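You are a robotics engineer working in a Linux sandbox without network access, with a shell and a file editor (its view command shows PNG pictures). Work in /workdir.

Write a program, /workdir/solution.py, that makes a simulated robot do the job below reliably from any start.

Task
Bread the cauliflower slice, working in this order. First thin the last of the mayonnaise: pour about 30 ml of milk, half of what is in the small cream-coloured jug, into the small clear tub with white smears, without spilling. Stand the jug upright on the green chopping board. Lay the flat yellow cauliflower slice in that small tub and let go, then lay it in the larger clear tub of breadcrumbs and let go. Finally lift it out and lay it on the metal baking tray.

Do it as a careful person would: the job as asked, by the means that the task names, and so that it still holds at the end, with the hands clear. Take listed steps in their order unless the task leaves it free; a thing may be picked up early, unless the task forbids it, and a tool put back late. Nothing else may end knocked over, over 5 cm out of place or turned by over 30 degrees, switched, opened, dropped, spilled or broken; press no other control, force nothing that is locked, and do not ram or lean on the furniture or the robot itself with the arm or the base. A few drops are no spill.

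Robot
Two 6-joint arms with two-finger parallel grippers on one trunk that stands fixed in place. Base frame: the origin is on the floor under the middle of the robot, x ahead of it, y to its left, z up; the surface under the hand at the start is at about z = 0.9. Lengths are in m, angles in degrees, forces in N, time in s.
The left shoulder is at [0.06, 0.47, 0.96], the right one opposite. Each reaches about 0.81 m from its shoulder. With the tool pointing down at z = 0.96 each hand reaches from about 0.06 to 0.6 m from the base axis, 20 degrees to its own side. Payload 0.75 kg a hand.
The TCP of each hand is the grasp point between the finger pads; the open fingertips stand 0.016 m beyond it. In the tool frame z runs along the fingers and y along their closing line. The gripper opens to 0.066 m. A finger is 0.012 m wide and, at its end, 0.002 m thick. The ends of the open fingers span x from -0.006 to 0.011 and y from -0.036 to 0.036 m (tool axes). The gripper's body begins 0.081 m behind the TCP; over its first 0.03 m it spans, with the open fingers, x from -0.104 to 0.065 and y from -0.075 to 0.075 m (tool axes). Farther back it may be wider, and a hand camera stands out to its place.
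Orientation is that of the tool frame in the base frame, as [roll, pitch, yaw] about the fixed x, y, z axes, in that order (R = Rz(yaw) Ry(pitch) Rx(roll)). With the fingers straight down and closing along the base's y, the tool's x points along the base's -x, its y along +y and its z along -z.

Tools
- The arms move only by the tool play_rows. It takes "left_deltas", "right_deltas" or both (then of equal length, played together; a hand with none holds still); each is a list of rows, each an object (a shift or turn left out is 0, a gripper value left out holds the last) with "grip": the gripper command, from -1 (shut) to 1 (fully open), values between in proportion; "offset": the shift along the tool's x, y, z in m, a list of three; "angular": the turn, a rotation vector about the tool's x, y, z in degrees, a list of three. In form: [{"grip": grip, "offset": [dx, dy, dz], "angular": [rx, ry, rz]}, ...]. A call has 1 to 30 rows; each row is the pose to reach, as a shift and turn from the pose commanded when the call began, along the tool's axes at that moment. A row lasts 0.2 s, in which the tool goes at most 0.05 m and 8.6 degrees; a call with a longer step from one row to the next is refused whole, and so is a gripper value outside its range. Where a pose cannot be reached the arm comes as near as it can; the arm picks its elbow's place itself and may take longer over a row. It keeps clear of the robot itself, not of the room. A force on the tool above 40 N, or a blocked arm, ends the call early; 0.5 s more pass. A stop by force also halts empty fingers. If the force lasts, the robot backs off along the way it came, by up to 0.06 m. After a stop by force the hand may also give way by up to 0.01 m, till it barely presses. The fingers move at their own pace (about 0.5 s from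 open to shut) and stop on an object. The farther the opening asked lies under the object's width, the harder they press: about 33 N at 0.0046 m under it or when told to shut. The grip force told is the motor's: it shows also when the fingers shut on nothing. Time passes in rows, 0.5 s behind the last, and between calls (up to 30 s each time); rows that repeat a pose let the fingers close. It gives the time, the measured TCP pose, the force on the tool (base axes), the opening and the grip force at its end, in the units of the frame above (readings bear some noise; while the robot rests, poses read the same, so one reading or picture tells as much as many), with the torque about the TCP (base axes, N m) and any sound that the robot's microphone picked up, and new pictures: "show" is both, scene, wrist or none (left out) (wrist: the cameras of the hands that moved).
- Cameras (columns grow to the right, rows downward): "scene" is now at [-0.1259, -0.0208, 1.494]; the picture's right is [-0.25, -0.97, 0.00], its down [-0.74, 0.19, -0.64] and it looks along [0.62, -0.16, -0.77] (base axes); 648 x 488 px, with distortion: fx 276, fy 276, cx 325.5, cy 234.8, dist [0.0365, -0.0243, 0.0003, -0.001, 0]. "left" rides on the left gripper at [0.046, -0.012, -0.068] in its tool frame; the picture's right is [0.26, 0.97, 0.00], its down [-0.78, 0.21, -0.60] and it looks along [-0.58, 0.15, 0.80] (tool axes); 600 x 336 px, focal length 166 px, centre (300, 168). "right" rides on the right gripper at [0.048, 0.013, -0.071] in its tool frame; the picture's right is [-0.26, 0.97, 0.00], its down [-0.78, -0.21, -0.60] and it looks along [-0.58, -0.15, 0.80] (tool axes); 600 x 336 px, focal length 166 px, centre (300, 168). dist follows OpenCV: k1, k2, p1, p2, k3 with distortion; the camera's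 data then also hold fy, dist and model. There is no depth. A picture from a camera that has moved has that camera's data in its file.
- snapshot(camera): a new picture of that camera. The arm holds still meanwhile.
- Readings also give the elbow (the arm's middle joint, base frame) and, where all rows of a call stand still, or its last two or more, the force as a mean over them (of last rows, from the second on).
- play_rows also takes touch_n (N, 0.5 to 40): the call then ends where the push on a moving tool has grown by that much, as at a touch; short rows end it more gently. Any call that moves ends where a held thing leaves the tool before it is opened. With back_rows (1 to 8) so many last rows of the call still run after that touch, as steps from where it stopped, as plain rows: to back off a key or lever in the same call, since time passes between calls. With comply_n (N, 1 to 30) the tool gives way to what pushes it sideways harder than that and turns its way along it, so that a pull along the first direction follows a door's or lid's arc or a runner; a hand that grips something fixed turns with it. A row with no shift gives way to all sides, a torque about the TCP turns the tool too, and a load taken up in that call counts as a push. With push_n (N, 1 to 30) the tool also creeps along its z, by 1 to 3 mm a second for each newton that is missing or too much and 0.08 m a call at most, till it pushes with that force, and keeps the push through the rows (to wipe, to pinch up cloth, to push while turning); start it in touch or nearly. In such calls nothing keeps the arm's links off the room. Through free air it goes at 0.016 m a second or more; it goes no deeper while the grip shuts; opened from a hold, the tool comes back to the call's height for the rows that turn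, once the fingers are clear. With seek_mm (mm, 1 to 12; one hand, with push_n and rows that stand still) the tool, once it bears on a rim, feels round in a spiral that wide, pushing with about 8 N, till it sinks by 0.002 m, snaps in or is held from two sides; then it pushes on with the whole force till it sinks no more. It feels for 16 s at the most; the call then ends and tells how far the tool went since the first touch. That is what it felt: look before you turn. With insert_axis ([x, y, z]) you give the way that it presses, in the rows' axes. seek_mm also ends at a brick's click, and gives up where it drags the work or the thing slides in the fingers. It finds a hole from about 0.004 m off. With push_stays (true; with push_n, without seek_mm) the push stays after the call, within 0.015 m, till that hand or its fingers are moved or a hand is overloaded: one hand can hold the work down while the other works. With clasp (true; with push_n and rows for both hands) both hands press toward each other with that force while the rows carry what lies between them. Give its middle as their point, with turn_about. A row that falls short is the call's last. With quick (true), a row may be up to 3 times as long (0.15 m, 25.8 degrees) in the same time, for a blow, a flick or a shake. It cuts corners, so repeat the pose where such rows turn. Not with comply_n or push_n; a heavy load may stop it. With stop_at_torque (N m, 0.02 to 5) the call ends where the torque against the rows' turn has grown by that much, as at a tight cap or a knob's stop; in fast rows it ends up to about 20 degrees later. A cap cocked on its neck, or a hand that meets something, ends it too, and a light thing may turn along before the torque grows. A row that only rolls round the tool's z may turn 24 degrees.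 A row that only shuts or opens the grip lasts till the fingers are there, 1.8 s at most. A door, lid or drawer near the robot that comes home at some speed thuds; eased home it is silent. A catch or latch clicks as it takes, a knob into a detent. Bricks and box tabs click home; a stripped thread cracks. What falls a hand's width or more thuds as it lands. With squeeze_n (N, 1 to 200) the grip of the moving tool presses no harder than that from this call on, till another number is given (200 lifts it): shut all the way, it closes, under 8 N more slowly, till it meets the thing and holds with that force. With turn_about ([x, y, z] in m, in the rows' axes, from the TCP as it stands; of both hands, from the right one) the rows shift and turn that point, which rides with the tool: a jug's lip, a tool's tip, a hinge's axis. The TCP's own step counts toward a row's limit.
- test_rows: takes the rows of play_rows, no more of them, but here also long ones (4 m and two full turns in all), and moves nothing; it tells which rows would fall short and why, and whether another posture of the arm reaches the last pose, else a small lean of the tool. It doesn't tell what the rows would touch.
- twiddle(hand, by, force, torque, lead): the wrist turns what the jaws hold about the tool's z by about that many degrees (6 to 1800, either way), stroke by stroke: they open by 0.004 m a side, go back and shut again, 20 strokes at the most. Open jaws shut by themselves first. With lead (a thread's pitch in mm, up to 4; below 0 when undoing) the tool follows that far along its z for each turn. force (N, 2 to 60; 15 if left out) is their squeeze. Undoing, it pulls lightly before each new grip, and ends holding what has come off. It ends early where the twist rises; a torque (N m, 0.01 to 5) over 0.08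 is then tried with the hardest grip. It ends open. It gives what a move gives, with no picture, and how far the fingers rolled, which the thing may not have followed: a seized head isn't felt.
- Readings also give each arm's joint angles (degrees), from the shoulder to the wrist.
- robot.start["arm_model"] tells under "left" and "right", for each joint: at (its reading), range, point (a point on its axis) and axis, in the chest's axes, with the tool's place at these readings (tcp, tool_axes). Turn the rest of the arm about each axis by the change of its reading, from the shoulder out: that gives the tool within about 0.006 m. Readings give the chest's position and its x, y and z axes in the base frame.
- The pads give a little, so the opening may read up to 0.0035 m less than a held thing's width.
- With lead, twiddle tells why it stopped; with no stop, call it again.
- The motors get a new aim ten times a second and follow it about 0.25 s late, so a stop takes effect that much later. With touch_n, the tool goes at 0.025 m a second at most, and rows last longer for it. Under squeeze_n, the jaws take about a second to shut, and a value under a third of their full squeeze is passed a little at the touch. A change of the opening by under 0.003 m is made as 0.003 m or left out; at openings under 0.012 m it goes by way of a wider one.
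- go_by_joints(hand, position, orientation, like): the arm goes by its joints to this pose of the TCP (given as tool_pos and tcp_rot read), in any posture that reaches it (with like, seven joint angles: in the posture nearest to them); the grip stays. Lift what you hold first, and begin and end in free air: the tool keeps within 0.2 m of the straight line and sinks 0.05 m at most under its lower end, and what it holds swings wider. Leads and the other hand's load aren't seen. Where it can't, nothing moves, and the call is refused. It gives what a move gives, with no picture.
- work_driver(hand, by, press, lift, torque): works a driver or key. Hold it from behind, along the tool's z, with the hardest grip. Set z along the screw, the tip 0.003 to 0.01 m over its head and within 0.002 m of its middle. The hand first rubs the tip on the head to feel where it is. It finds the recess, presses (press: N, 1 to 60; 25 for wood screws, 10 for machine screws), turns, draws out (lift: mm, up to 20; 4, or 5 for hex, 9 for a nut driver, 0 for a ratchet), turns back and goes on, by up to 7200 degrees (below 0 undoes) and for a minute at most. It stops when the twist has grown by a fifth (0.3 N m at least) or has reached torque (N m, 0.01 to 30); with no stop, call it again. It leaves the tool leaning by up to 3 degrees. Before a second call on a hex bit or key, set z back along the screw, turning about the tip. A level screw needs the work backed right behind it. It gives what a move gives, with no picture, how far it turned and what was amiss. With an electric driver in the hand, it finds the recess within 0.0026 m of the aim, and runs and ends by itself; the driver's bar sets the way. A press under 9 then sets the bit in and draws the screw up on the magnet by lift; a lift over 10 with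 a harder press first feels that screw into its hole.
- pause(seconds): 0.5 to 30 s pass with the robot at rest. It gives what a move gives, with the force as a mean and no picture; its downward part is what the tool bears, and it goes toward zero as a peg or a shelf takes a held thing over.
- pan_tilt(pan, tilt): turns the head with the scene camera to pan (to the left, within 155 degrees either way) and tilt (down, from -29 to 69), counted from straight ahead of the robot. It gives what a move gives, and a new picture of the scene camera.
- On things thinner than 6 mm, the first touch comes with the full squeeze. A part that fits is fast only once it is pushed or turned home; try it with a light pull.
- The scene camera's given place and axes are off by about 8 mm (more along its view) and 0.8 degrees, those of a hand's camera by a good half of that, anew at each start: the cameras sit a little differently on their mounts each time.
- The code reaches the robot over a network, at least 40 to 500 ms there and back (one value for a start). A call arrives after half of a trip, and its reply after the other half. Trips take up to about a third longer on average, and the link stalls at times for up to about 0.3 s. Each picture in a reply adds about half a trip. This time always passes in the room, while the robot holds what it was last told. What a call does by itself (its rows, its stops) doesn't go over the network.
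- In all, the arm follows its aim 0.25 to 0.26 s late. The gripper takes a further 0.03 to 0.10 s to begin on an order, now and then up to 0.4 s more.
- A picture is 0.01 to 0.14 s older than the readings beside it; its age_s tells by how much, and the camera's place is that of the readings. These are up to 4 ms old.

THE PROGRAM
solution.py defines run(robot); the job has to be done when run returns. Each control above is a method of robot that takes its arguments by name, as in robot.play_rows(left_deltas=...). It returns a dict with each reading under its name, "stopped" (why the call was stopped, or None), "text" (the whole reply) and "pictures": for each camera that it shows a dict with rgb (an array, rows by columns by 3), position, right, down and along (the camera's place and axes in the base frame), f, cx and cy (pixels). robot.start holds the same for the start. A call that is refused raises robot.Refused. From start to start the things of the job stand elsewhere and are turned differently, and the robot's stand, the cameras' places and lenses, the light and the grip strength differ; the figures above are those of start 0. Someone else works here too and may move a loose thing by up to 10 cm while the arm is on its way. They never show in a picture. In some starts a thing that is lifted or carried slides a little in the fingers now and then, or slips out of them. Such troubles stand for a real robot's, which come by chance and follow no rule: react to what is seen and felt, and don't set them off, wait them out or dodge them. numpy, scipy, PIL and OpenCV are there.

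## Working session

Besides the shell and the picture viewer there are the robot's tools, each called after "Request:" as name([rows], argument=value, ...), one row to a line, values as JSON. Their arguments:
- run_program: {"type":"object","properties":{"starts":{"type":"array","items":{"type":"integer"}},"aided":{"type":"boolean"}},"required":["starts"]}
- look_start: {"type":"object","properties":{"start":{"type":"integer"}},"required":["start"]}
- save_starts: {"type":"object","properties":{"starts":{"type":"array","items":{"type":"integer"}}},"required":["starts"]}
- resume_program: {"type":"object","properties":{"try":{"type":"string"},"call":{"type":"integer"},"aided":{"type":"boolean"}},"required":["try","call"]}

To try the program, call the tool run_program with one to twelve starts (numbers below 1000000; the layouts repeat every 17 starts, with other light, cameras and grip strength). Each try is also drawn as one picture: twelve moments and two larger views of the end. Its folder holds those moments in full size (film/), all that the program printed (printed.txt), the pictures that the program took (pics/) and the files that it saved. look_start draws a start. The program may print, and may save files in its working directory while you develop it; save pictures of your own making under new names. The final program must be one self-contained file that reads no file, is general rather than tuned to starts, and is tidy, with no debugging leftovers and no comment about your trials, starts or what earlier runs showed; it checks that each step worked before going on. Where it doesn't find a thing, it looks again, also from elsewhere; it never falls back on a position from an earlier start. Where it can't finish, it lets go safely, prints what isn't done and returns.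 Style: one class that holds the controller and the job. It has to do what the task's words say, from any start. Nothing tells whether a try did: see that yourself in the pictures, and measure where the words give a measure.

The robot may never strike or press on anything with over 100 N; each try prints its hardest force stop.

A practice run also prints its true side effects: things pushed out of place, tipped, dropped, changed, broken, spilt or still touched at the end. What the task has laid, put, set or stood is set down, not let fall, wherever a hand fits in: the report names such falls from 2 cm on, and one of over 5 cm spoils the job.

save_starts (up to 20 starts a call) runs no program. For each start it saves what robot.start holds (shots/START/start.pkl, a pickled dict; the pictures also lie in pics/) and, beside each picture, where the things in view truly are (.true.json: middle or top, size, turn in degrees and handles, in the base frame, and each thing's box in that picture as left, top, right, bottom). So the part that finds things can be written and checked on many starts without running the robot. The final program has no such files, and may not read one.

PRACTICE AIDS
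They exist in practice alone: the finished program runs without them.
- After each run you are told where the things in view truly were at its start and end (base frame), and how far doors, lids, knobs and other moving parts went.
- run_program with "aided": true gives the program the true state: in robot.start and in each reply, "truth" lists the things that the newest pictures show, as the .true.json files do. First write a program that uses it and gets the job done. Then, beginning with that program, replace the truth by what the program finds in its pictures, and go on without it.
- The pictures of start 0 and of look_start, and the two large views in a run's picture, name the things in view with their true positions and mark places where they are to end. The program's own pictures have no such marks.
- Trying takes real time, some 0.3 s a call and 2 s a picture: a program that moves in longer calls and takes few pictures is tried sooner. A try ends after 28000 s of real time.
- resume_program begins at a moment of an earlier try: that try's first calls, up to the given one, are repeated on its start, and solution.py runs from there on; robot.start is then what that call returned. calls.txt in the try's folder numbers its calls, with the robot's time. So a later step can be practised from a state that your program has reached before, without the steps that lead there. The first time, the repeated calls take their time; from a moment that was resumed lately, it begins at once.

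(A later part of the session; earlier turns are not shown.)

Request:
run_program(starts=[43,48,52,54,47], aided=true)

```text
start 43: the program ran to its end; ended at 153 s after 82 calls; force stops 0; side effects: none; picture: runs/027_start43/film.png
truly, at the start (base frame, m): milk jug middle [0.518, -0.14, 0.95], turned 0.0 degrees; mayonnaise tub middle [0.424, -0.279, 0.92], turned 173.0 degrees; chopping board top [0.488, 0.159, 0.907], turned 2.0 degrees; narrow cauliflower slice middle [0.283, -0.084, 0.908], turned -25.0 degrees; mayo tub top [0.424, -0.279, 0.904], turned 173.0 degrees; crumb tub top [0.332, -0.525, 0.904], turned 173.0 degrees; tray top [0.67, -0.35, 0.904], turned -90.0 degrees; crumb tub middle [0.332, -0.525, 0.926], turned 173.0 degrees; top right drawer unit drawer middle [0.459, -0.5, 0.781], slid to 0.0 (shut 0.0, open 0.475); baking tray middle [0.67, -0.35, 0.909], turned -90.0 degrees; chopping board middle [0.488, 0.159, 0.903], turned 2.0 degrees
truly, at the end (base frame, m): milk jug middle [0.518, -0.188, 0.95], turned -5.0 degrees; mayonnaise tub middle [0.424, -0.279, 0.92], turned 173.0 degrees; chopping board top [0.488, 0.159, 0.907], turned 2.0 degrees; narrow cauliflower slice middle [0.283, -0.084, 0.908], turned -25.0 degrees; mayo tub top [0.424, -0.279, 0.904], turned 173.0 degrees; crumb tub top [0.332, -0.525, 0.904], turned 173.0 degrees; tray top [0.67, -0.35, 0.904], turned -90.0 degrees; baking tray middle [0.67, -0.35, 0.909], turned -90.0 degrees; crumb tub middle [0.332, -0.525, 0.926], turned 173.0 degrees; top right drawer unit drawer middle [0.459, -0.5, 0.781], slid to 0.0 (shut 0.0, open 0.475); herb jar lid middle [0.73, -0.05, 1.028], turned -90.0 degrees; kitchen scale tare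 button middle [0.534, 0.755, 0.919], slid to -0.0 (shut 0.0, open 0.002); herb jar middle [0.73, -0.05, 0.967], turned -90.0 degrees; lid middle [0.87, -0.34, 1.054], turned -80.0 degrees; jar of pasta sauce middle [0.87, -0.34, 0.979], turned -80.0 degrees; breadcrumb canister lid middle [0.9, -0.23, 1.019], turned -100.0 degrees
truly, parts that move: top right drawer unit drawer slides from 0 (shut) to 475 (open) mm: 0 at the start, 0 to 0 on the way, 0 at the end; kitchen scale tare button slides from 0 (shut) to 2 (open) mm: -0 at the start, -0 to -0 on the way, -0 at the end
VAR 0 the jug is not where it was ([0.518, -0.188, 0.95], -5.0, 0)
79.2 MISHAP the jug is not where it was
VAR 1 a place that the arm needs is out of its reach ([0.518, -0.188, 0.95], -5.0, 0)
86.5 MISHAP a place that the arm needs is out of its reach
VAR 2 a place that the arm needs is out of its reach ([0.518, -0.188, 0.95], -5.0, 0)
97.1 MISHAP a place that the arm needs is out of its reach
VAR 3 a place that the arm needs is out of its reach ([0.518, -0.188, 0.95], -5.0, 0)
107.7 MISHAP a place that the arm needs is out of its reach
VAR 4 a place that the arm needs is out of its reach ([0.518, -0.188, 0.95], -5.0, 0)
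117.8 MISHAP a place that the arm needs is out of its reach
VAR 5 a place that the arm needs is out of its reach ([0.518, -0.188, 0.95], -5.0, 0)
127.2 MISHAP a place that the arm needs is out of its reach
VAR 6 a place that the arm needs is out of its reach ([0.518, -0.188, 0.95], -5.0, 0)
137.7 MISHAP a place that the arm needs is out of its reach

start 48: the program crashed; ended at 79 s after 35 calls; force stops 0; side effects: milk jug tipped; picture: runs/027_start48/film.png
truly, at the start (base frame, m): milk jug middle [0.518, -0.04, 0.95], turned 0.0 degrees; mayonnaise tub middle [0.42, -0.17, 0.92], turned -90.0 degrees; chopping board top [0.464, 0.231, 0.907], turned 8.0 degrees; narrow cauliflower slice middle [0.311, -0.012, 0.908], turned -153.0 degrees; mayo tub top [0.42, -0.17, 0.904], turned -90.0 degrees; crumb tub top [0.35, -0.386, 0.904], turned -74.0 degrees; tray top [0.67, -0.25, 0.904], turned -90.0 degrees; crumb tub middle [0.35, -0.386, 0.926], turned -74.0 degrees; chopping board middle [0.464, 0.231, 0.903], turned 8.0 degrees; baking tray middle [0.67, -0.25, 0.909], turned -90.0 degrees; top right drawer unit drawer middle [0.459, -0.4, 0.781], slid to 0.0 (shut 0.0, open 0.475)
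truly, at the end (base frame, m): milk jug middle [0.488, -0.104, 0.937], turned -53.0 degrees; mayonnaise tub middle [0.403, -0.185, 0.92], turned -88.0 degrees; chopping board top [0.464, 0.231, 0.907], turned 8.0 degrees; narrow cauliflower slice middle [0.311, -0.012, 0.908], turned -153.0 degrees; mayo tub top [0.403, -0.185, 0.904], turned -88.0 degrees; crumb tub top [0.35, -0.386, 0.904], turned -74.0 degrees; baking tray middle [0.67, -0.25, 0.909], turned -90.0 degrees; herb jar lid middle [0.73, 0.05, 1.028], turned -90.0 degrees; herb jar middle [0.73, 0.05, 0.967], turned -90.0 degrees; crumb tub middle [0.35, -0.386, 0.926], turned -74.0 degrees; topping canister lid middle [0.827, 0.078, 1.011], turned -70.0 degrees; chopping board middle [0.464, 0.231, 0.903], turned 8.0 degrees; lid middle [0.87, -0.24, 1.054], turned -80.0 degrees; top right drawer unit drawer middle [0.459, -0.4, 0.781], slid to 0.0 (shut 0.0, open 0.475); grated topping canister middle [0.827, 0.078, 0.956], turned -70.0 degrees; jar of pasta sauce middle [0.87, -0.24, 0.979], turned -80.0 degrees
truly, parts that move: top right drawer unit drawer slides from 0 (shut) to 475 (open) mm: 0 at the start, 0 to 0 on the way, 0 at the end; kitchen scale tare button slides from 0 (shut) to 2 (open) mm: -0 at the start, -0 to -0 on the way, -0 at the end
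Traceback (most recent call last):
  File "solution.py", line 1303, in run
    jug = c.turn_jug(jug)
  File "solution.py", line 910, in turn_jug
    jug = self.grip_jug(jug, (JUG_NECK, side, pitch), (0.05, 0.065))
  File "solution.py", line 879, in grip_jug
    raise RuntimeError("the jug is not where it was")
RuntimeError: the jug is not where it was

start 52: the program crashed; ended at 141 s after 79 calls; force stops 0; side effects: spilled 60 ml or g; something was spilt; picture: runs/027_start52/film.png
truly, at the start (base frame, m): milk jug middle [0.518, -0.09, 0.95], turned 0.0 degrees; mayonnaise tub middle [0.388, -0.246, 0.92], turned -84.0 degrees; chopping board top [0.404, 0.243, 0.907], turned -79.0 degrees; narrow cauliflower slice middle [0.386, -0.063, 0.908], turned -120.0 degrees; mayo tub top [0.388, -0.246, 0.904], turned -84.0 degrees; crumb tub top [0.362, -0.522, 0.904], turned -123.0 degrees; tray top [0.67, -0.3, 0.904], turned -90.0 degrees; crumb tub middle [0.362, -0.522, 0.926], turned -123.0 degrees; chopping board middle [0.404, 0.243, 0.903], turned -79.0 degrees; baking tray middle [0.67, -0.3, 0.909], turned -90.0 degrees; top right drawer unit drawer middle [0.459, -0.45, 0.781], slid to 0.0 (shut 0.0, open 0.475)
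truly, at the end (base frame, m): milk jug middle [0.494, -0.074, 0.95], turned -65.0 degrees; mayonnaise tub middle [0.384, -0.251, 0.92], turned -85.0 degrees; chopping board top [0.404, 0.243, 0.907], turned -79.0 degrees; narrow cauliflower slice middle [0.386, -0.063, 0.908], turned -120.0 degrees; mayo tub top [0.384, -0.251, 0.904], turned -85.0 degrees; crumb tub top [0.362, -0.522, 0.904], turned -123.0 degrees; baking tray middle [0.67, -0.3, 0.909], turned -90.0 degrees; herb jar middle [0.73, 0.0, 0.967], turned -90.0 degrees; herb jar lid middle [0.73, 0.0, 1.028], turned -90.0 degrees; top right drawer unit drawer middle [0.459, -0.45, 0.781], slid to 0.0 (shut 0.0, open 0.475); grated topping canister middle [0.827, 0.028, 0.956], turned -70.0 degrees; topping canister lid middle [0.827, 0.028, 1.011], turned -70.0 degrees; crumb tub middle [0.362, -0.522, 0.926], turned -123.0 degrees; chopping board middle [0.404, 0.243, 0.903], turned -79.0 degrees; kitchen scale tare button middle [0.534, 0.805, 0.919], slid to -0.0 (shut 0.0, open 0.002); jar of pasta sauce middle [0.87, -0.29, 0.979], turned -80.0 degrees
truly, parts that move: top right drawer unit drawer slides from 0 (shut) to 475 (open) mm: 0 at the start, 0 to 0 on the way, 0 at the end; kitchen scale tare button slides from 0 (shut) to 2 (open) mm: -0 at the start, -0 to -0 on the way, -0 at the end
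VAR 0 a place that the arm needs is out of its reach ([0.462, -0.164, 0.993], 84.0, 108)
134.2 MISHAP a place that the arm needs is out of its reach
139.9 STOP stopped in row 1 (right hand): the held thing left the tool; the commanded pose is now the measured one [-4.1, -1.3, -0.5] 0.0 [ 26.  27.  84.  40.  57. -74.]
Traceback (most recent call last):
  File "solution.py", line 1317, in run
    c.move(at(t),angle=3); out.append((round(c.jug_tilt(),1),truth(c)[2]))
    ~~~~~~^^^^^^^^^^^^^^^
  File "solution.py", line 633, in move
    raise RuntimeError("a place that the arm needs is out of its reach")
RuntimeError: a place that the arm needs is out of its reach

During handling of the above exception, another exception occurred:

Traceback (most recent call last):
  File "solution.py", line 1325, in run
    if c.holds: c.set_jug_down(*standing(jug))
                ~~~~~~~~~~~~~~^^^^^^^^^^^^^^^^
  File "solution.py", line 1072, in set_jug_down
    self.move((p + 0.015 * UP, R), step=0.008, within=0.003)
    ~~~~~~~~~^^^^^^^^^^^^^^^^^^^^^^^^^^^^^^^^^^^^^^^^^^^^^^^
  File "solution.py", line 635, in move
    return self.settle(*poses[-1], within) if within else None
           ~~~~~~~~~~~^^^^^^^^^^^^^^^^^^^^
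  File "solution.py", line 657, in settle
    self.play([aim])
    ~~~~~~~~~^^^^^^^
  File "solution.py", line 604, in play
    self.check_hold("left the tool" in str(stopped))
    ~~~~~~~~~~~~~~~^^^^^^^^^^^^^^^^^^^^^^^^^^^^^^^^^
  File "solution.py", line 709, in check_hold
    raise RuntimeError(f"the {name} is not in the fingers")
RuntimeError: the jug is not in the fingers

start 54: the program crashed; ended at 83 s after 34 calls; force stops 0; side effects: milk jug tipped; spilled 17 ml or g; something was spilt; picture: runs/027_start54/film.png
truly, at the start (base frame, m): milk jug middle [0.518, -0.04, 0.95], turned 0.0 degrees; mayonnaise tub middle [0.301, -0.177, 0.92], turned 111.0 degrees; chopping board top [0.348, 0.293, 0.907], turned 178.0 degrees; narrow cauliflower slice middle [0.278, 0.003, 0.908], turned -2.0 degrees; mayo tub top [0.301, -0.177, 0.904], turned 111.0 degrees; crumb tub top [0.354, -0.407, 0.904], turned -88.0 degrees; tray top [0.67, -0.25, 0.904], turned -90.0 degrees; crumb tub middle [0.354, -0.407, 0.926], turned -88.0 degrees; chopping board middle [0.348, 0.293, 0.903], turned 178.0 degrees; top right drawer unit drawer middle [0.459, -0.4, 0.781], slid to 0.0 (shut 0.0, open 0.475)
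truly, at the end (base frame, m): milk jug middle [0.525, -0.106, 0.939], turned 20.0 degrees; mayonnaise tub middle [0.301, -0.177, 0.92], turned 111.0 degrees; chopping board top [0.348, 0.293, 0.907], turned 178.0 degrees; narrow cauliflower slice middle [0.278, 0.003, 0.908], turned -2.0 degrees; mayo tub top [0.301, -0.177, 0.904], turned 111.0 degrees; crumb tub top [0.354, -0.407, 0.904], turned -88.0 degrees; baking tray middle [0.67, -0.25, 0.909], turned -90.0 degrees; herb jar lid middle [0.73, 0.05, 1.028], turned -90.0 degrees; herb jar middle [0.73, 0.05, 0.967], turned -90.0 degrees; crumb tub middle [0.354, -0.407, 0.926], turned -88.0 degrees; topping canister lid middle [0.827, 0.079, 1.011], turned -70.0 degrees; lid middle [0.87, -0.24, 1.054], turned -80.0 degrees; top right drawer unit drawer middle [0.459, -0.4, 0.781], slid to 0.0 (shut 0.0, open 0.475); jar of pasta sauce middle [0.87, -0.24, 0.979], turned -80.0 degrees; grated topping canister middle [0.827, 0.079, 0.956], turned -70.0 degrees; breadcrumb canister lid middle [0.9, -0.13, 1.019], turned -100.0 degrees
truly, parts that move: top right drawer unit drawer slides from 0 (shut) to 475 (open) mm: 0 at the start, 0 to 0 on the way, 0 at the end; kitchen scale tare button slides from 0 (shut) to 2 (open) mm: -0 at the start, -0 to -0 on the way, -0 at the end
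Traceback (most recent call last):
  File "solution.py", line 1303, in run
    jug = c.turn_jug(jug)
  File "solution.py", line 910, in turn_jug
    jug = self.grip_jug(jug, (JUG_NECK, side, pitch), (0.05, 0.065))
  File "solution.py", line 879, in grip_jug
    raise RuntimeError("the jug is not where it was")
RuntimeError: the jug is not where it was

start 47: the program crashed; ended at 76 s after 33 calls; force stops 1, the hardest at 40 N; side effects: none; picture: runs/027_start47/film.png
truly, at the start (base frame, m): milk jug middle [0.518, -0.04, 0.95], turned 0.0 degrees; mayonnaise tub middle [0.405, -0.182, 0.92], turned -4.0 degrees; chopping board top [0.358, 0.309, 0.907], turned -176.0 degrees; narrow cauliflower slice middle [0.39, -0.009, 0.908], turned -106.0 degrees; mayo tub top [0.405, -0.182, 0.904], turned -4.0 degrees; crumb tub top [0.342, -0.428, 0.904], turned 54.0 degrees; tray top [0.67, -0.25, 0.904], turned -90.0 degrees; chopping board middle [0.358, 0.309, 0.903], turned -176.0 degrees; crumb tub middle [0.342, -0.428, 0.926], turned 54.0 degrees; baking tray middle [0.67, -0.25, 0.909], turned -90.0 degrees
truly, at the end (base frame, m): milk jug middle [0.507, -0.056, 0.95], turned -60.0 degrees; mayonnaise tub middle [0.405, -0.182, 0.92], turned -4.0 degrees; chopping board top [0.358, 0.309, 0.907], turned -176.0 degrees; narrow cauliflower slice middle [0.39, -0.009, 0.908], turned -106.0 degrees; mayo tub top [0.405, -0.182, 0.904], turned -4.0 degrees; tray top [0.67, -0.25, 0.904], turned -90.0 degrees; herb jar lid middle [0.73, 0.05, 1.028], turned -90.0 degrees; herb jar middle [0.73, 0.05, 0.967], turned -90.0 degrees; baking tray middle [0.67, -0.25, 0.909], turned -90.0 degrees; chopping board middle [0.358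, 0.309, 0.903], turned -176.0 degrees; topping canister lid middle [0.827, 0.079, 1.011], turned -70.0 degrees; grated topping canister middle [0.827, 0.079, 0.956], turned -70.0 degrees; crumb tub middle [0.342, -0.428, 0.926], turned 54.0 degrees; spare lid middle [0.85, 0.156, 0.906], turned -90.0 degrees
truly, parts that move: kitchen scale tare button slides from 0 (shut) to 2 (open) mm: -0 at the start, -0 to -0 on the way, -0 at the end; top right drawer unit drawer slides from 0 (shut) to 475 (open) mm: 0 at the start, 0 to 0 on the way, 0 at the end
Traceback (most recent call last):
  File "solution.py", line 1303, in run
    jug = c.turn_jug(jug)
  File "solution.py", line 910, in turn_jug
    jug = self.grip_jug(jug, (JUG_NECK, side, pitch), (0.05, 0.065))
  File "solution.py", line 875, in grip_jug
    self.move((p - back * R[:, 2], R), step=0.012)
    ~~~~~~~~~^^^^^^^^^^^^^^^^^^^^^^^^^^^^^^^^^^^^^
  File "solution.py", line 634, in move
    if self.follow(path, free):
       ~~~~~~~~~~~^^^^^^^^^^^^
  File "solution.py", line 621, in follow
    done = self.play(aims)
  File "solution.py", line 599, in play
    self.now = self.robot.play_rows(right_deltas=rows)
               ~~~~~~~~~~~~~~~~~~~~^^^^^^^^^^^^^^^^^^^
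  File "solution.py", line 1281, in f
    CALLS[0]+=1; out=getattr(s.r,n)(**k)
                     ~~~~~~~~~~~~~~^^^^^
Refused: row 1 steps farther than a row can; nothing moved
```

```bash
cd /workdir && for s in 48 54 52 47; do echo == $s; grep -vE "  it|calib|settled|see small" runs/027_start$s/log.txt | cut -c1-170 | head -70; done
```

```text
== 48
      TRUE milk jug [0.518, -0.04, 0.95] 0.0 0 [0.9, 1.0]
      TRUE mayonnaise tub [0.42, -0.17, 0.92] -90.0 0 [0.9, 0.94]
      TRUE narrow cauliflower slice [0.311, -0.012, 0.908] -153.0 0 [0.9, 0.916]
      TRUE crumb tub [0.35, -0.386, 0.926] -74.0 0 [0.9, 0.952]
      TRUE baking tray [0.67, -0.25, 0.909] -90.0 0 [0.9, 0.918]
5.0 see tray [ 0.697 -0.253 92.565] 0.77
      TRUE chopping board [0.464, 0.231, 0.903] 8.0 0 [0.9, 0.907]
30.7 see jug [  0.499  -0.034 181.307] 0.85
33.8 see jug [ 0.492 -0.035  0.643] 0.81
45.8 jug [ 0.4903 -0.0366  0.9161  0.0023] 0.86
47.5 jug [ 0.4903 -0.0366  1.1747  0.0021] 0.84
53.3 at [ 1.5 -0.5 -0.7] [ 45.  22.  90. -15.  14.  23.]
55.0 grip 0.0601 21.3
55.0 turn 40 -59.4724168853333 34.936466267575554
      TRUE milk jug [0.51, -0.057, 0.959] -52.0 0 [0.909, 1.01]
      TRUE milk jug [0.507, -0.057, 0.96] -60.0 0 [0.91, 1.011]
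      TRUE milk jug [0.506, -0.057, 0.959] -60.0 1 [0.908, 1.009]
      TRUE milk jug [0.504, -0.06, 0.95] -62.0 0 [0.9, 1.001]
      TRUE milk jug [0.505, -0.059, 0.95] -63.0 1 [0.9, 1.001]
67.0 jug down [ 0.4 -0.8 13.9] [ 59.  45.  47. -52.  79.  89.]
      TRUE milk jug [0.504, -0.06, 0.95] -63.0 0 [0.9, 1.0]
      TRUE milk jug [0.488, -0.104, 0.937] -53.0 57 [0.852, 1.021]
      TRUE mayonnaise tub [0.403, -0.185, 0.92] -88.0 0 [0.9, 0.94]
78.6 jug [  0.4983  -0.037  -60.9982  -0.0003] 0.39
== 54
      TRUE milk jug [0.518, -0.04, 0.95] 0.0 0 [0.9, 1.0]
      TRUE mayonnaise tub [0.301, -0.177, 0.92] 111.0 0 [0.9, 0.94]
      TRUE narrow cauliflower slice [0.278, 0.003, 0.908] -2.0 0 [0.9, 0.916]
      TRUE crumb tub [0.354, -0.407, 0.926] -88.0 0 [0.9, 0.952]
      TRUE chopping board [0.348, 0.293, 0.903] 178.0 0 [0.9, 0.907]
5.4 see tray [ 0.656 -0.254 89.976] 0.78
      TRUE baking tray [0.67, -0.25, 0.909] -90.0 0 [0.9, 0.918]
31.1 see jug [  0.5    -0.042 183.964] 0.9
34.4 see jug [ 0.499 -0.041 -0.106] 0.84
47.9 jug [ 0.499  -0.0409 -0.139   0.0007] 0.85
49.9 jug [ 0.4986 -0.0414  0.3743  0.0004] 0.84
54.7 at [0.8 0.2 0.5] [ 46.  23.  89. -19.  14.  25.]
56.5 grip 0.06 22.9
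56.5 turn 40 -59.517237872813496 34.9364435567764
      TRUE milk jug [0.51, -0.055, 0.958] -54.0 1 [0.907, 1.009]
      TRUE milk jug [0.508, -0.056, 0.959] -60.0 1 [0.908, 1.01]
      TRUE milk jug [0.507, -0.053, 0.965] -60.0 1 [0.914, 1.016]
      TRUE milk jug [0.505, -0.055, 0.95] -60.0 0 [0.9, 1.0]
69.9 jug down [-3.1  2.1 -0.4] [ 60.  48.  46. -56.  79.  90.]
      TRUE milk jug [0.525, -0.106, 0.939] 20.0 76 [0.89, 0.988]
82.6 jug [  0.4905  -0.0496 -55.9047   0.0019] 0.33
== 52
      TRUE milk jug [0.518, -0.09, 0.95] 0.0 0 [0.9, 1.0]
      TRUE mayonnaise tub [0.388, -0.246, 0.92] -84.0 0 [0.9, 0.94]
      TRUE narrow cauliflower slice [0.386, -0.063, 0.908] -120.0 0 [0.9, 0.916]
      TRUE crumb tub [0.362, -0.522, 0.926] -123.0 0 [0.9, 0.952]
      TRUE baking tray [0.67, -0.3, 0.909] -90.0 0 [0.9, 0.918]
4.8 see tray [ 0.679 -0.313 90.345] 0.78
      TRUE chopping board [0.404, 0.243, 0.903] -79.0 0 [0.9, 0.907]
28.2 see jug [  0.502  -0.089 186.777] 0.89
31.5 see jug [ 0.502 -0.087  0.083] 0.83
44.5 jug [ 0.502  -0.0887  0.4856  0.0008] 0.85
46.3 jug [ 0.5023 -0.0882 -0.3607  0.0003] 0.88
50.6 at [1.4 1.2 0.4] [41. 19. 93. -5. 19.  8.]
52.3 grip 0.0603 33.1
52.3 turn 40 -67.19773208097456 39.016141281451134
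      TRUE milk jug [0.505, -0.102, 0.956] -51.0 0 [0.906, 1.006]
      TRUE milk jug [0.502, -0.104, 0.957] -69.0 0 [0.906, 1.007]
      TRUE milk jug [0.5, -0.105, 0.952] -69.0 1 [0.901, 1.003]
      TRUE milk jug [0.5, -0.106, 0.955] -70.0 1 [0.904, 1.006]
      TRUE milk jug [0.5, -0.102, 0.951] -71.0 1 [0.9, 1.002]
      TRUE milk jug [0.499, -0.102, 0.95] -70.0 0 [0.9, 1.0]
71.0 jug down [ 0.4  1.3 16.4] [ 57.  43.  50. -53.  84.  92.]
      TRUE milk jug [0.502, -0.103, 0.95] -65.0 0 [0.9, 1.0]
83.1 jug [  0.497   -0.0833 -64.5944   0.0009] 0.79
84.9 jug [  0.497   -0.0837 -64.6767   0.0011] 0.74
93.6 at [ 0.9  1.2 -0.8] [ 28.  31.  73.  51.  62. -81.]
95.3 grip 0.0596 32.9
95.3 turn 155 -31.64375326239957 39.11209254667162
      TRUE milk jug [0.489, -0.106, 0.957] -96.0 1 [0.906, 1.009]
      TRUE milk jug [0.489, -0.105, 0.96] -96.0 1 [0.909, 1.011]
      TRUE milk jug [0.49, -0.105, 0.964] -96.0 0 [0.913, 1.014]
      TRUE milk jug [0.49, -0.104, 0.951] -97.0 1 [0.9, 1.002]
104.4 jug down [-1.1  0.4  0. ] [ 36.  20.  91.  42.  28. -51.]
      TRUE milk jug [0.489, -0.104, 0.95] -97.0 0 [0.9, 1.0]
111.6 ==== STEP 1
   calls 55
114.5 jug [  0.495   -0.0833 -96.4888   0.0014] 0.9
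116.3 jug [  0.4946  -0.0825 -96.5198   0.0005] 0.85
124.1 at [-0.8 -0.5 -0.6] [ 26.  25.  86.  41.  55. -76.]
126.0 grip 0.0126 32.4
      TRUE milk jug [0.466, -0.131, 0.971] -98.0 83 [0.908, 1.034]
129.2 held [-13.3   2.8  -8.5] [ 4.9 -0.6  0.3] 0.43
129.2 held [-21.4   5.7  -7.4] [  3.8 -13.5   8. ] 0.43
129.2 held [-20.7   9.3  -4.8] [  2.6 -12.3  11.9] 0.45
      TRUE milk jug [0.462, -0.164, 0.993] 84.0 108 [0.923, 1.063]
      TRUE mayonnaise tub [0.385, -0.25, 0.92] -86.0 0 [0.9, 0.94]
134.2 MISHAP a place that the arm needs is out of its reach
      TRUE milk jug [0.491, -0.115, 0.956] -15.0 88 [0.893, 1.018]
      TRUE milk jug [0.494, -0.074, 0.95] -65.0 0 [0.9, 1.0]
139.9 STOP stopped in row 1 (right hand): the held thing left the tool; the commanded pose is now the measured one [-4.1, -1.3, -0.5] 0.0 [ 26.  27.  84.  40.  57. -74.]
== 47
      TRUE milk jug [0.518, -0.04, 0.95] 0.0 0 [0.9, 1.0]
      TRUE mayonnaise tub [0.405, -0.182, 0.92] -4.0 0 [0.9, 0.94]
      TRUE narrow cauliflower slice [0.39, -0.009, 0.908] -106.0 0 [0.9, 0.916]
      TRUE crumb tub [0.342, -0.428, 0.926] 54.0 0 [0.9, 0.952]
      TRUE chopping board [0.358, 0.309, 0.903] -176.0 0 [0.9, 0.907]
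      TRUE baking tray [0.67, -0.25, 0.909] -90.0 0 [0.9, 0.918]
4.8 see tray [ 0.67  -0.251 90.67 ] 0.75
30.5 see jug [  0.499  -0.04  181.185] 0.88
33.6 see jug [ 0.499 -0.039  0.766] 0.79
45.1 jug [ 0.4988 -0.0387  0.0438  0.0009] 0.84
47.1 jug [ 0.4986 -0.0388  0.4146  0.0005] 0.83
51.0 at [ 1.8 -0.6 -0.5] [ 46.  23.  89. -20.  13.  24.]
52.6 grip 0.0597 22.6
52.6 turn 40 -60.27269401359382 34.66464567429301
      TRUE milk jug [0.512, -0.053, 0.957] -44.0 1 [0.906, 1.008]
      TRUE milk jug [0.509, -0.057, 0.958] -60.0 1 [0.907, 1.009]
      TRUE milk jug [0.51, -0.054, 0.965] -60.0 1 [0.914, 1.015]
      TRUE milk jug [0.508, -0.056, 0.95] -60.0 0 [0.899, 1.001]
66.1 jug down [-2.7  1.2  0.5] [ 60.  48.  45. -56.  79.  89.]
```

View /workdir/runs/027_start52/film.png

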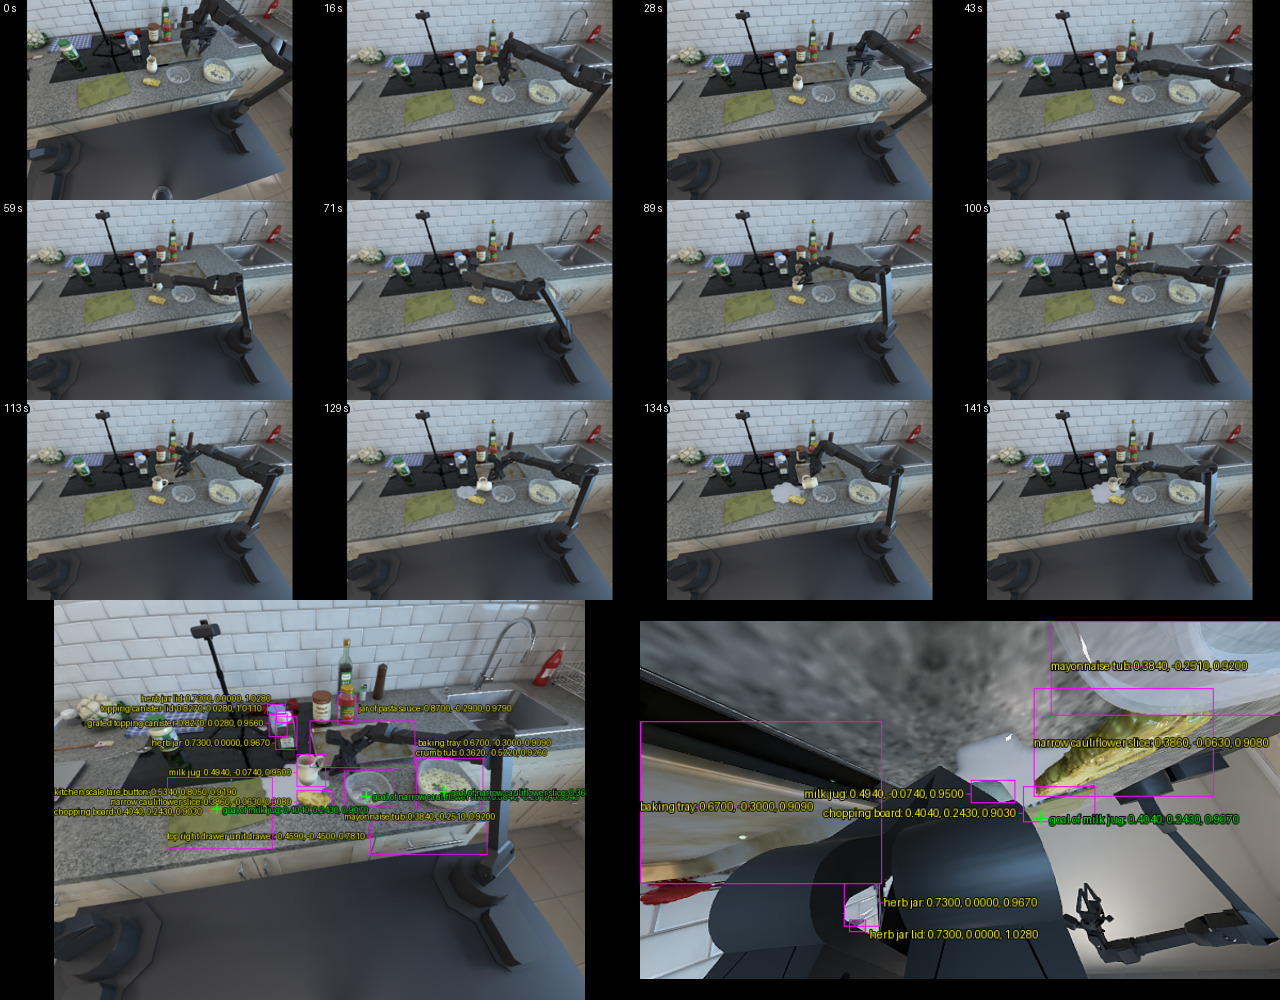

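```bash
cd /workdir && for f in p0 p0b p1 p2 p3; do cp $f.py ${f}_v4.py; cp ${f}_v2.py $f.py; done; ls runs; for f in runs/*/log.txt; do g=$(grep -m1 -E "^[0-9.]+ grip 0.0[01]" $f | cut -d' ' -f3); h=$(grep -m1 -E " held \[" $f| cut -d' ' -f3-); [ -n "$g" ] && echo $f $g $h; done
```

```text
002_start0
003_start17
004_start1
005_start0
006_start0
007_start0
008_start2
009_start0
010_start0
011_start0
012_start0
013_start0
014_start0
015_start0
016_start20
016_start21
016_start22
016_start23
016_start24
016_start25
016_start26
016_start27
016_start28
016_start29
016_start30
016_start31
017_start32
017_start33
017_start34
017_start35
017_start36
017_start37
018_start38
019_start40
019_start42
019_start44
019_start47
019_start49
019_start54
020_start47
021_start39
021_start41
021_start43
021_start44
021_start45
021_start46
021_start48
021_start50
021_start51
021_start52
021_start53
021_start59
022_start43
022_start44
022_start47
022_start48
022_start50
022_start59
023_start43
024_start41
024_start43
024_start47
024_start48
024_start52
024_start54
025_start41
025_start43
025_start47
025_start48
025_start52
025_start59
026_start41
026_start48
026_start54
026_start59
027_start43
027_start47
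027_start48
027_start52
027_start54
runs/018_start38/log.txt 0.0112 [-0.5 1.1 -0.7] [-15.7 -6.7 -2.1] 0.77
runs/019_start40/log.txt 0.0103 [-0.4 -2.3 2.9] [-7.3 -4. -6.3] 0.85
runs/019_start42/log.txt 0.0104 [-0.5 -1.9 4.3] [-4.4 -4.1 -3.6] 0.69
runs/019_start47/log.txt 0.0112 [ 0.5 -1.9 1.8] [-11.8 -6. -3.3] 0.82
runs/019_start49/log.txt 0.0107 [-0. 1.3 3.7] [-3.9 -3. -2.2] 0.82
runs/019_start54/log.txt 0.0118 [-1.3 -1.7 2.7] [-2.4 -4.8 -2.1] 0.85
runs/021_start39/log.txt 0.0111 [-0.1 -3.4 1.6] [-10.4 -6.1 -3.6] 0.82
runs/021_start41/log.txt 0.0101 [-2. -3.5 4.9] [-3.4 -4. -5.1] 0.85
runs/021_start43/log.txt 0.0106 [2.4 0. 0.8] [-5.9 -1.1 -4.3] 0.79
runs/021_start44/log.txt 0.0133 [-1. 0.8 2.6] [-6.7 -9.6 -3.3] 0.85
runs/021_start45/log.txt 0.0109 [-0.9 -0.6 2.3] [-3.2 -5. -3.2] 0.86
runs/021_start46/log.txt 0.0117 [0. 1. 2.5] [-4.4 -5.7 -3.8] 0.82
runs/021_start48/log.txt 0.0134 [-0.4 2.7 1.2] [ -8.8 -10. -4.3] 0.76
runs/021_start50/log.txt 0.0165 [ 0.9 -1.9 1. ] [ 2.9 -11.8 -7.2] 0.48
runs/021_start51/log.txt 0.0108 [ 0.3 -1.9 2.3] [-3.9 -3.5 -4.3] 0.79
runs/021_start52/log.txt 0.011 [ 0.5 -2.8 0.9] [-8.3 -4.2 -3.4] 0.84
runs/021_start53/log.txt 0.0107 [ 0.9 -1.4 1. ] [-7.1 -3.4 -4.1] 0.76
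runs/021_start59/log.txt 0.0109 [ 1. -4.3 0.6] [-5.2 -3.1 -7.8] 0.84
runs/022_start43/log.txt 0.011 [-3. 7. -5.1] [ 0.2 -4.7 -8.1] 0.45
runs/022_start44/log.txt 0.0124 [-1. -0.5 3.6] [-6.8 -9.4 -4.8] 0.82
runs/022_start47/log.txt 0.0116 [-0.6 -3.4 0.8] [-7.6 -5. -3.4] 0.81
runs/022_start48/log.txt 0.0123 [-0.4 3.8 1.8] [-6.8 -4.6 -3.5] 0.78
runs/022_start50/log.txt 0.0112 [ 1. -1.1 1.1] [-1.6 -2.8 -2.9] 0.81
runs/022_start59/log.txt 0.0106 [-0.6 -3. 2.3] [-7.5 -4.2 -6.9] 0.83
runs/024_start41/log.txt 0.0105
runs/024_start43/log.txt 0.0106
runs/024_start47/log.txt 0.0106
runs/024_start48/log.txt 0.0134
runs/024_start52/log.txt 0.0113
runs/024_start54/log.txt 0.0115
runs/025_start41/log.txt 0.0109 [-1.5 1.5 -0.7] [ 0.2 -0.6 -1.6] 0.67
runs/025_start43/log.txt 0.011 [ -3.3 1.1 -22.5] [ 0.5 -1.7 2. ] 0.73
runs/025_start47/log.txt 0.0109 [-1.1 0.6 -1. ] [-0.1 0.6 1.5] 0.68
runs/025_start52/log.txt 0.011 [ 3.2 0.6 -1.2] [-1.2 0.3 -1.9] 0.72
runs/025_start59/log.txt 0.0112 [-1. 0.2 -1. ] [ 1. 2.5 -3.1] 0.7
runs/027_start52/log.txt 0.0126 [-13.3 2.8 -8.5] [ 4.9 -0.6 0.3] 0.43
```

```bash
cd /workdir && for s in 021_start50 022_start43 023_start43; do echo == $s; grep -vE "  it|calib|settled|see small" runs/$s/log.txt | cut -c1-190 | sed -n 6,36p; done; ls runs/022_start43/pics | head -30; head -40 runs/022_start43/calls.txt
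```

```text
== 021_start50
      TRUE crumb tub [0.354, -0.568, 0.926] -91.0 0 [0.9, 0.952]
      TRUE baking tray [0.67, -0.3, 0.909] -90.0 0 [0.9, 0.918]
4.6 see tray [ 0.67  -0.289 90.433] 0.77
      TRUE chopping board [0.403, 0.25, 0.903] 99.0 0 [0.9, 0.907]
19.4 ==== STEP 1
   calls 9
27.0 see jug [  0.501  -0.091 184.12 ] 0.88
36.0 see jug [ 0.499 -0.091 -0.33 ] 0.84
46.9 jug [ 0.4986 -0.0904  0.3988  0.0011] 0.74
48.6 jug [ 0.4989 -0.0905  1.7776  0.0006] 0.7
      TRUE milk jug [0.521, -0.09, 0.95] 1.0 1 [0.9, 1.001]
60.5 grip 0.0165
      TRUE milk jug [0.523, -0.09, 0.959] -3.0 14 [0.894, 1.024]
      TRUE milk jug [0.554, -0.079, 0.978] -25.0 66 [0.899, 1.058]
      TRUE milk jug [0.547, -0.076, 0.982] -30.0 60 [0.899, 1.064]
63.7 held [ 0.9 -1.9  1. ] [  2.9 -11.8  -7.2] 0.48
63.7 held [-1.6 -1.9  0.7] [  4.7 -12.4  -8.6] 0.51
63.7 held [-11.4  30.4  -9.5] [-6.5 -9.5 11.4] 0.49
63.7 MISHAP it is unclear how the jug lies in the fingers
      TRUE milk jug [0.548, -0.077, 1.017] -29.0 61 [0.934, 1.1]
66.9 held [1.2 3.  2.3] [-6.1 -8.3 -7.6] 0.45
66.9 held [ 2.5 -8.8  1.2] [ -9.4 -10.8 -18.9] 0.46
66.9 held [-13.6  -8.2  15. ] [ -6.7 -19.8 -19.5] 0.54
66.9 MISHAP it is unclear how the jug lies in the fingers
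66.9 held [ 2.6 -0.2  1.7] [ -9.1 -14.9 -11.7] 0.49
66.9 held [ 2.9 -9.6  1.1] [ -8.4 -17.1 -20.2] 0.49
66.9 held [ 0.9 -9.2  4.1] [ -8.4 -18.6 -19.2] 0.48
66.9 MISHAP it is unclear how the jug lies in the fingers
      TRUE milk jug [0.547, -0.077, 1.023] -29.0 61 [0.94, 1.105]
66.9 held [ 2.8 -0.3  3.6] [  4.3 -14.   -6.1] 0.48
66.9 held [ 4.8 10.8  6.5] [-12.2 -16.4  -3.1] 0.5
== 022_start43
4.9 see tray [ 0.685 -0.361 91.362] 0.79
      TRUE chopping board [0.488, 0.159, 0.903] 2.0 0 [0.9, 0.907]
32.4 see jug [  0.504  -0.135 182.373] 0.88
43.2 see jug [ 0.505 -0.134  0.932] 0.85
55.1 jug [ 0.5044 -0.1359  0.3878 -0.001 ] 0.73
57.6 jug [ 0.5043 -0.1358  1.9389 -0.0007] 0.69
57.6 DZ 0
65.1 grip 0.011
      TRUE milk jug [0.519, -0.141, 0.964] -3.0 5 [0.908, 1.02]
      TRUE milk jug [0.573, -0.123, 0.968] -92.0 59 [0.89, 1.045]
70.8 held [-3.   7.  -5.1] [ 0.2 -4.7 -8.1] 0.45
70.8 held [-8.3 -0.6 -9.3] [-6.3  6.4 -4.9] 0.45
70.8 held [-20.6   7.8  21.4] [-10.  -34.9  13.8] 0.49
== 023_start43
      TRUE milk jug [0.52, -0.142, 0.976] -3.0 6 [0.92, 1.033]
      TRUE milk jug [0.519, -0.142, 0.982] -2.0 6 [0.925, 1.038]
      TRUE milk jug [0.52, -0.142, 0.987] -3.0 6 [0.931, 1.043]
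      TRUE milk jug [0.587, -0.118, 0.93] -42.0 96 [0.872, 0.989]
000_left.json
000_left.png
000_right.json
000_right.png
000_scene.json
000_scene.png
003_scene.json
003_scene.png
005_right.json
005_right.png
008_right.json
008_right.png
011_right.json
011_right.png
014_scene.json
014_scene.png
019_right.json
019_right.png
020_scene.json
020_scene.png
024_right.json
024_right.png
026_right.json
026_right.png
036_right.json
036_right.png
037_scene.json
037_scene.png
1 1.6 s go_by_joints
2 3.5 s go_by_joints
3 4.9 s pan_tilt
4 8.9 s go_by_joints
5 9.3 s snapshot
6 16.9 s go_by_joints
7 17.2 s snapshot
8 25.1 s go_by_joints
9 25.4 s snapshot
10 32.4 s play_rows
11 32.8 s snapshot
12 37.0 s go_by_joints
13 39.7 s go_by_joints
14 43.2 s go_by_joints
15 43.5 s snapshot
16 49.5 s snapshot
17 52.0 s play_rows
18 55.1 s play_rows
19 55.5 s snapshot
20 57.6 s play_rows
21 57.9 s snapshot
22 59.9 s play_rows
23 62.2 s play_rows
24 63.3 s play_rows
25 65.1 s play_rows
26 66.6 s play_rows
27 68.5 s play_rows
28 70.8 s pause
29 71.1 s snapshot
30 71.5 s snapshot
```

```bash
cd /workdir && ls runs/021_start50/pics/*.png | head -30 | xargs -n1 basename | tr '\n' ' '; echo; sed -n 20,50p runs/021_start50/calls.txt | tr '\n' ';'; echo; grep -vE "  it|calib|settled|see small" runs/021_start50/log.txt | cut -c1-150 | sed -n 36,70p; ls runs/022_start43/pics/*.png runs/023_start43/pics/*.png | tr '\n' ' '; cat mont.py
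```

```text
000_left.png 000_right.png 000_scene.png 003_scene.png 005_right.png 008_right.png 011_right.png 014_scene.png 019_right.png 020_scene.png 024_right.png 026_right.png 043_right.png 044_scene.png 046_right.png 047_scene.png 048_right.png 049_scene.png 050_right.png 051_scene.png 052_right.png 053_scene.png 
20 48.6 s play_rows;21 48.7 s snapshot;22 50.5 s play_rows;23 51.3 s play_rows;24 52.1 s play_rows;25 54.2 s play_rows;26 55.0 s play_rows;27 55.7 s play_rows;28 56.5 s play_rows;29 57.3 s play_rows;30 58.1 s play_rows;31 58.9 s play_rows;32 60.5 s play_rows;33 62.1 s play_rows;34 63.7 s play_rows;35 63.8 s snapshot;36 63.9 s snapshot;37 66.9 s play_rows;38 67.0 s snapshot;39 67.1 s snapshot;40 68.9 s snapshot;41 69.0 s snapshot;42 70.8 s snapshot;43 71.0 s snapshot;44 72.6 s snapshot;45 72.7 s snapshot;46 75.6 s play_rows;47 77.4 s play_rows;48 78.2 s play_rows;49 79.0 s play_rows;50 80.0 s play_rows;
66.9 held [ 4.8 10.8  6.5] [-12.2 -16.4  -3.1] 0.5
66.9 held [4.1 7.6 5.6] [-10.6 -15.8  -5.9] 0.49
66.9 MISHAP it is unclear how the jug lies in the fingers
66.9 held [4.4 0.5 5. ] [ -8.4 -15.7 -11. ] 0.48
66.9 held [-1.5 13.1 10.6] [-10.1 -16.5  -1.3] 0.52
66.9 held [ 2.3 -9.3  7.5] [ -8.7 -18.6 -20. ] 0.48
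66.9 MISHAP it is unclear how the jug lies in the fingers
      TRUE milk jug [0.542, -0.077, 0.975] -30.0 59 [0.891, 1.059]
      TRUE milk jug [0.543, -0.076, 0.961] -25.0 60 [0.877, 1.046]
      TRUE milk jug [0.543, -0.076, 0.961] -25.0 59 [0.877, 1.046]
      TRUE milk jug [0.526, -0.102, 0.961] 18.0 33 [0.885, 1.037]
      TRUE milk jug [0.529, -0.1, 0.962] 18.0 50 [0.879, 1.045]
      TRUE baking tray [0.674, -0.303, 0.909] -91.0 0 [0.9, 0.918]
85.0 jug down [ 0.8  6.1 26.2] [  21.   42.   63. -103.  -59.   75.]
      TRUE milk jug [0.523, -0.104, 0.961] 17.0 52 [0.877, 1.044]
      TRUE milk jug [0.57, -0.053, 0.929] -1.0 96 [0.867, 0.991]
runs/022_start43/pics/000_left.png runs/022_start43/pics/000_right.png runs/022_start43/pics/000_scene.png runs/022_start43/pics/003_scene.png runs/022_start43/pics/005_right.png runs/022_start43/pics/008_right.png runs/022_start43/pics/011_right.png runs/022_start43/pics/014_scene.png runs/022_start43/pics/019_right.png runs/022_start43/pics/020_scene.png runs/022_start43/pics/024_right.png runs/022_start43/pics/026_right.png runs/022_start43/pics/036_right.png runs/022_start43/pics/037_scene.png runs/023_start43/pics/036_right.png runs/023_start43/pics/038_right.png runs/023_start43/pics/039_right.png runs/023_start43/pics/040_right.png runs/023_start43/pics/041_right.png runs/023_start43/pics/043_right.png runs/023_start43/pics/044_right.png runs/023_start43/pics/045_right.png runs/023_start43/pics/046_right.png runs/023_start43/pics/048_right.png runs/023_start43/pics/049_right.png runs/023_start43/pics/050_right.png runs/023_start43/pics/051_right.png runs/023_start43/pics/053_right.png runs/023_start43/pics/054_right.png runs/023_start43/pics/055_right.png import sys,glob
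from PIL import Image, ImageDraw
out=sys.argv[1]; cols=int(sys.argv[2]); sc=float(sys.argv[3]); fs=sys.argv[4:]
ims=[Image.open(f).convert('RGB') for f in fs]
w=int(max(i.width for i in ims)*sc); h=int(max(i.height for i in ims)*sc)
W=Image.new('RGB',(w*cols,h*((len(ims)+cols-1)//cols)))
for k,(i,f) in enumerate(zip(ims,fs)):
    i=i.resize((int(i.width*sc),int(i.height*sc)),Image.BICUBIC); ImageDraw.Draw(i).text((3,3),f.split('/')[-1],fill=(255,0,255))
    W.paste(i,((k%cols)*w,(k//cols)*h))
W.save(out)
```

```bash
cd /workdir && python mont.py v/m.png 3 0.75 runs/021_start50/pics/026_right.png runs/021_start50/pics/043_right.png runs/021_start50/pics/044_scene.png runs/022_start43/pics/026_right.png runs/022_start43/pics/036_right.png runs/022_start43/pics/037_scene.png runs/023_start43/pics/036_right.png runs/023_start43/pics/053_right.png runs/023_start43/pics/055_right.png; cat x10.py | head -40; cat runs/023_start43/printed.txt | head -30; grep -vE "  it|calib|settled|see small" runs/023_start43/log.txt | cut -c1-150 | head -30
```

```text
def run(robot):
    r=Spy(robot); now=robot.start
    for k in range(16):
        R=Rotation.from_euler("xyz", now["right_tcp_rot"], degrees=True).as_matrix()
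        d=R.T@UP*0.004
        now=r.play_rows(right_deltas=[{"offset":(d/2).tolist()},{"offset":d.tolist()}],show="wrist")
        t=[t for t in now['truth'] if t['name']=='milk jug']
        print(k,now['clock'],now['right_tool_pos'],now['right_opening'],now['right_grip_force'],now['right_ft_force'],now['right_torque'],t and (t[0]['centre'],t[0]['yaw'],t[0]['tilt']),now['stopped'])
0 67.8 [0.5763, -0.1305, 0.9783] 0.01 23.1 [-0.3, 1.2, -11.8] [0.12, -0.34, -0.3] ([0.519, -0.142, 0.969], -3.0, 6) None
1 69.3 [0.5763, -0.1307, 0.981] 0.01 23.3 [0.4, 1.8, -12.0] [0.1, -0.34, -0.32] ([0.519, -0.142, 0.971], -3.0, 6) None
2 70.7 [0.5773, -0.1305, 0.9859] 0.01 23.2 [0.8, 1.6, -11.1] [0.16, -0.36, -0.34] ([0.52, -0.142, 0.976], -3.0, 6) None
3 72.0 [0.577, -0.1309, 0.9915] 0.01 22.7 [4.8, 2.3, -10.4] [0.15, -0.37, -0.26] ([0.519, -0.142, 0.982], -2.0, 6) None
4 73.5 [0.5771, -0.131, 0.994] 0.01 23.2 [0.8, 2.1, -12.1] [0.16, -0.36, -0.3] ([0.519, -0.142, 0.984], -3.0, 6) None
5 74.9 [0.5775, -0.131, 0.9969] 0.01 23.4 [-0.2, 1.9, -11.5] [0.14, -0.4, -0.3] ([0.52, -0.142, 0.987], -3.0, 6) None
6 77.0 [0.5767, -0.1306, 1.0092] 0.0 17.7 [-8.9, -1.9, -1.6] [0.0, -0.18, -0.3] ([0.587, -0.118, 0.93], -42.0, 96) stopped in row 2 (right hand): the held thing left the tool; the commanded pose is now the measured one
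7 78.4 [0.5766, -0.1307, 1.0099] 0.0 18.0 [-7.2, -1.8, -2.9] [0.08, -0.01, -0.11] ([0.587, -0.118, 0.93], -42.0, 96) None
8 79.8 [0.5767, -0.1309, 1.0103] 0.0 18.3 [-11.4, -3.0, -4.2] [0.13, -0.14, -0.3] ([0.587, -0.118, 0.93], -42.0, 96) None
9 81.2 [0.5767, -0.1311, 1.0121] 0.0 18.3 [-10.4, -3.0, -5.3] [0.1, -0.14, -0.32] ([0.587, -0.118, 0.93], -42.0, 96) None
10 82.5 [0.5774, -0.1309, 1.0161] 0.0 17.7 [-9.8, -2.0, -4.9] [0.14, -0.15, -0.28] ([0.587, -0.118, 0.93], -42.0, 96) None
11 83.9 [0.5773, -0.1308, 1.0182] 0.0 18.2 [-7.5, -3.3, -6.4] [0.09, -0.14, -0.3] ([0.587, -0.118, 0.93], -42.0, 96) None
12 85.3 [0.5777, -0.131, 1.0197] 0.0 17.7 [-5.6, -1.9, -7.1] [0.13, -0.11, -0.28] ([0.587, -0.118, 0.93], -42.0, 96) None
13 86.7 [0.5774, -0.1309, 1.0226] 0.0 17.7 [-5.7, -1.1, -6.6] [0.13, -0.18, -0.28] ([0.587, -0.118, 0.93], -42.0, 96) None
14 88.1 [0.5779, -0.1306, 1.0255] 0.0 18.0 [-4.5, -1.7, -7.5] [0.15, -0.16, -0.3] ([0.587, -0.118, 0.93], -42.0, 96) None
15 89.5 [0.5783, -0.1305, 1.0298] 0.0 18.0 [-4.2, -1.8, -7.5] [0.11, -0.14, -0.26] ([0.587, -0.118, 0.93], -42.0, 96) None
      TRUE milk jug [0.519, -0.142, 0.969] -3.0 6 [0.913, 1.025]
      TRUE mayonnaise tub [0.424, -0.279, 0.92] 173.0 0 [0.9, 0.94]
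      TRUE narrow cauliflower slice [0.283, -0.084, 0.908] -25.0 0 [0.9, 0.916]
      TRUE baking tray [0.67, -0.35, 0.909] -90.0 0 [0.9, 0.918]
      TRUE chopping board [0.488, 0.159, 0.903] 2.0 0 [0.9, 0.907]
      TRUE milk jug [0.52, -0.142, 0.976] -3.0 6 [0.92, 1.033]
      TRUE milk jug [0.519, -0.142, 0.982] -2.0 6 [0.925, 1.038]
      TRUE milk jug [0.52, -0.142, 0.987] -3.0 6 [0.931, 1.043]
      TRUE milk jug [0.587, -0.118, 0.93] -42.0 96 [0.872, 0.989]
```

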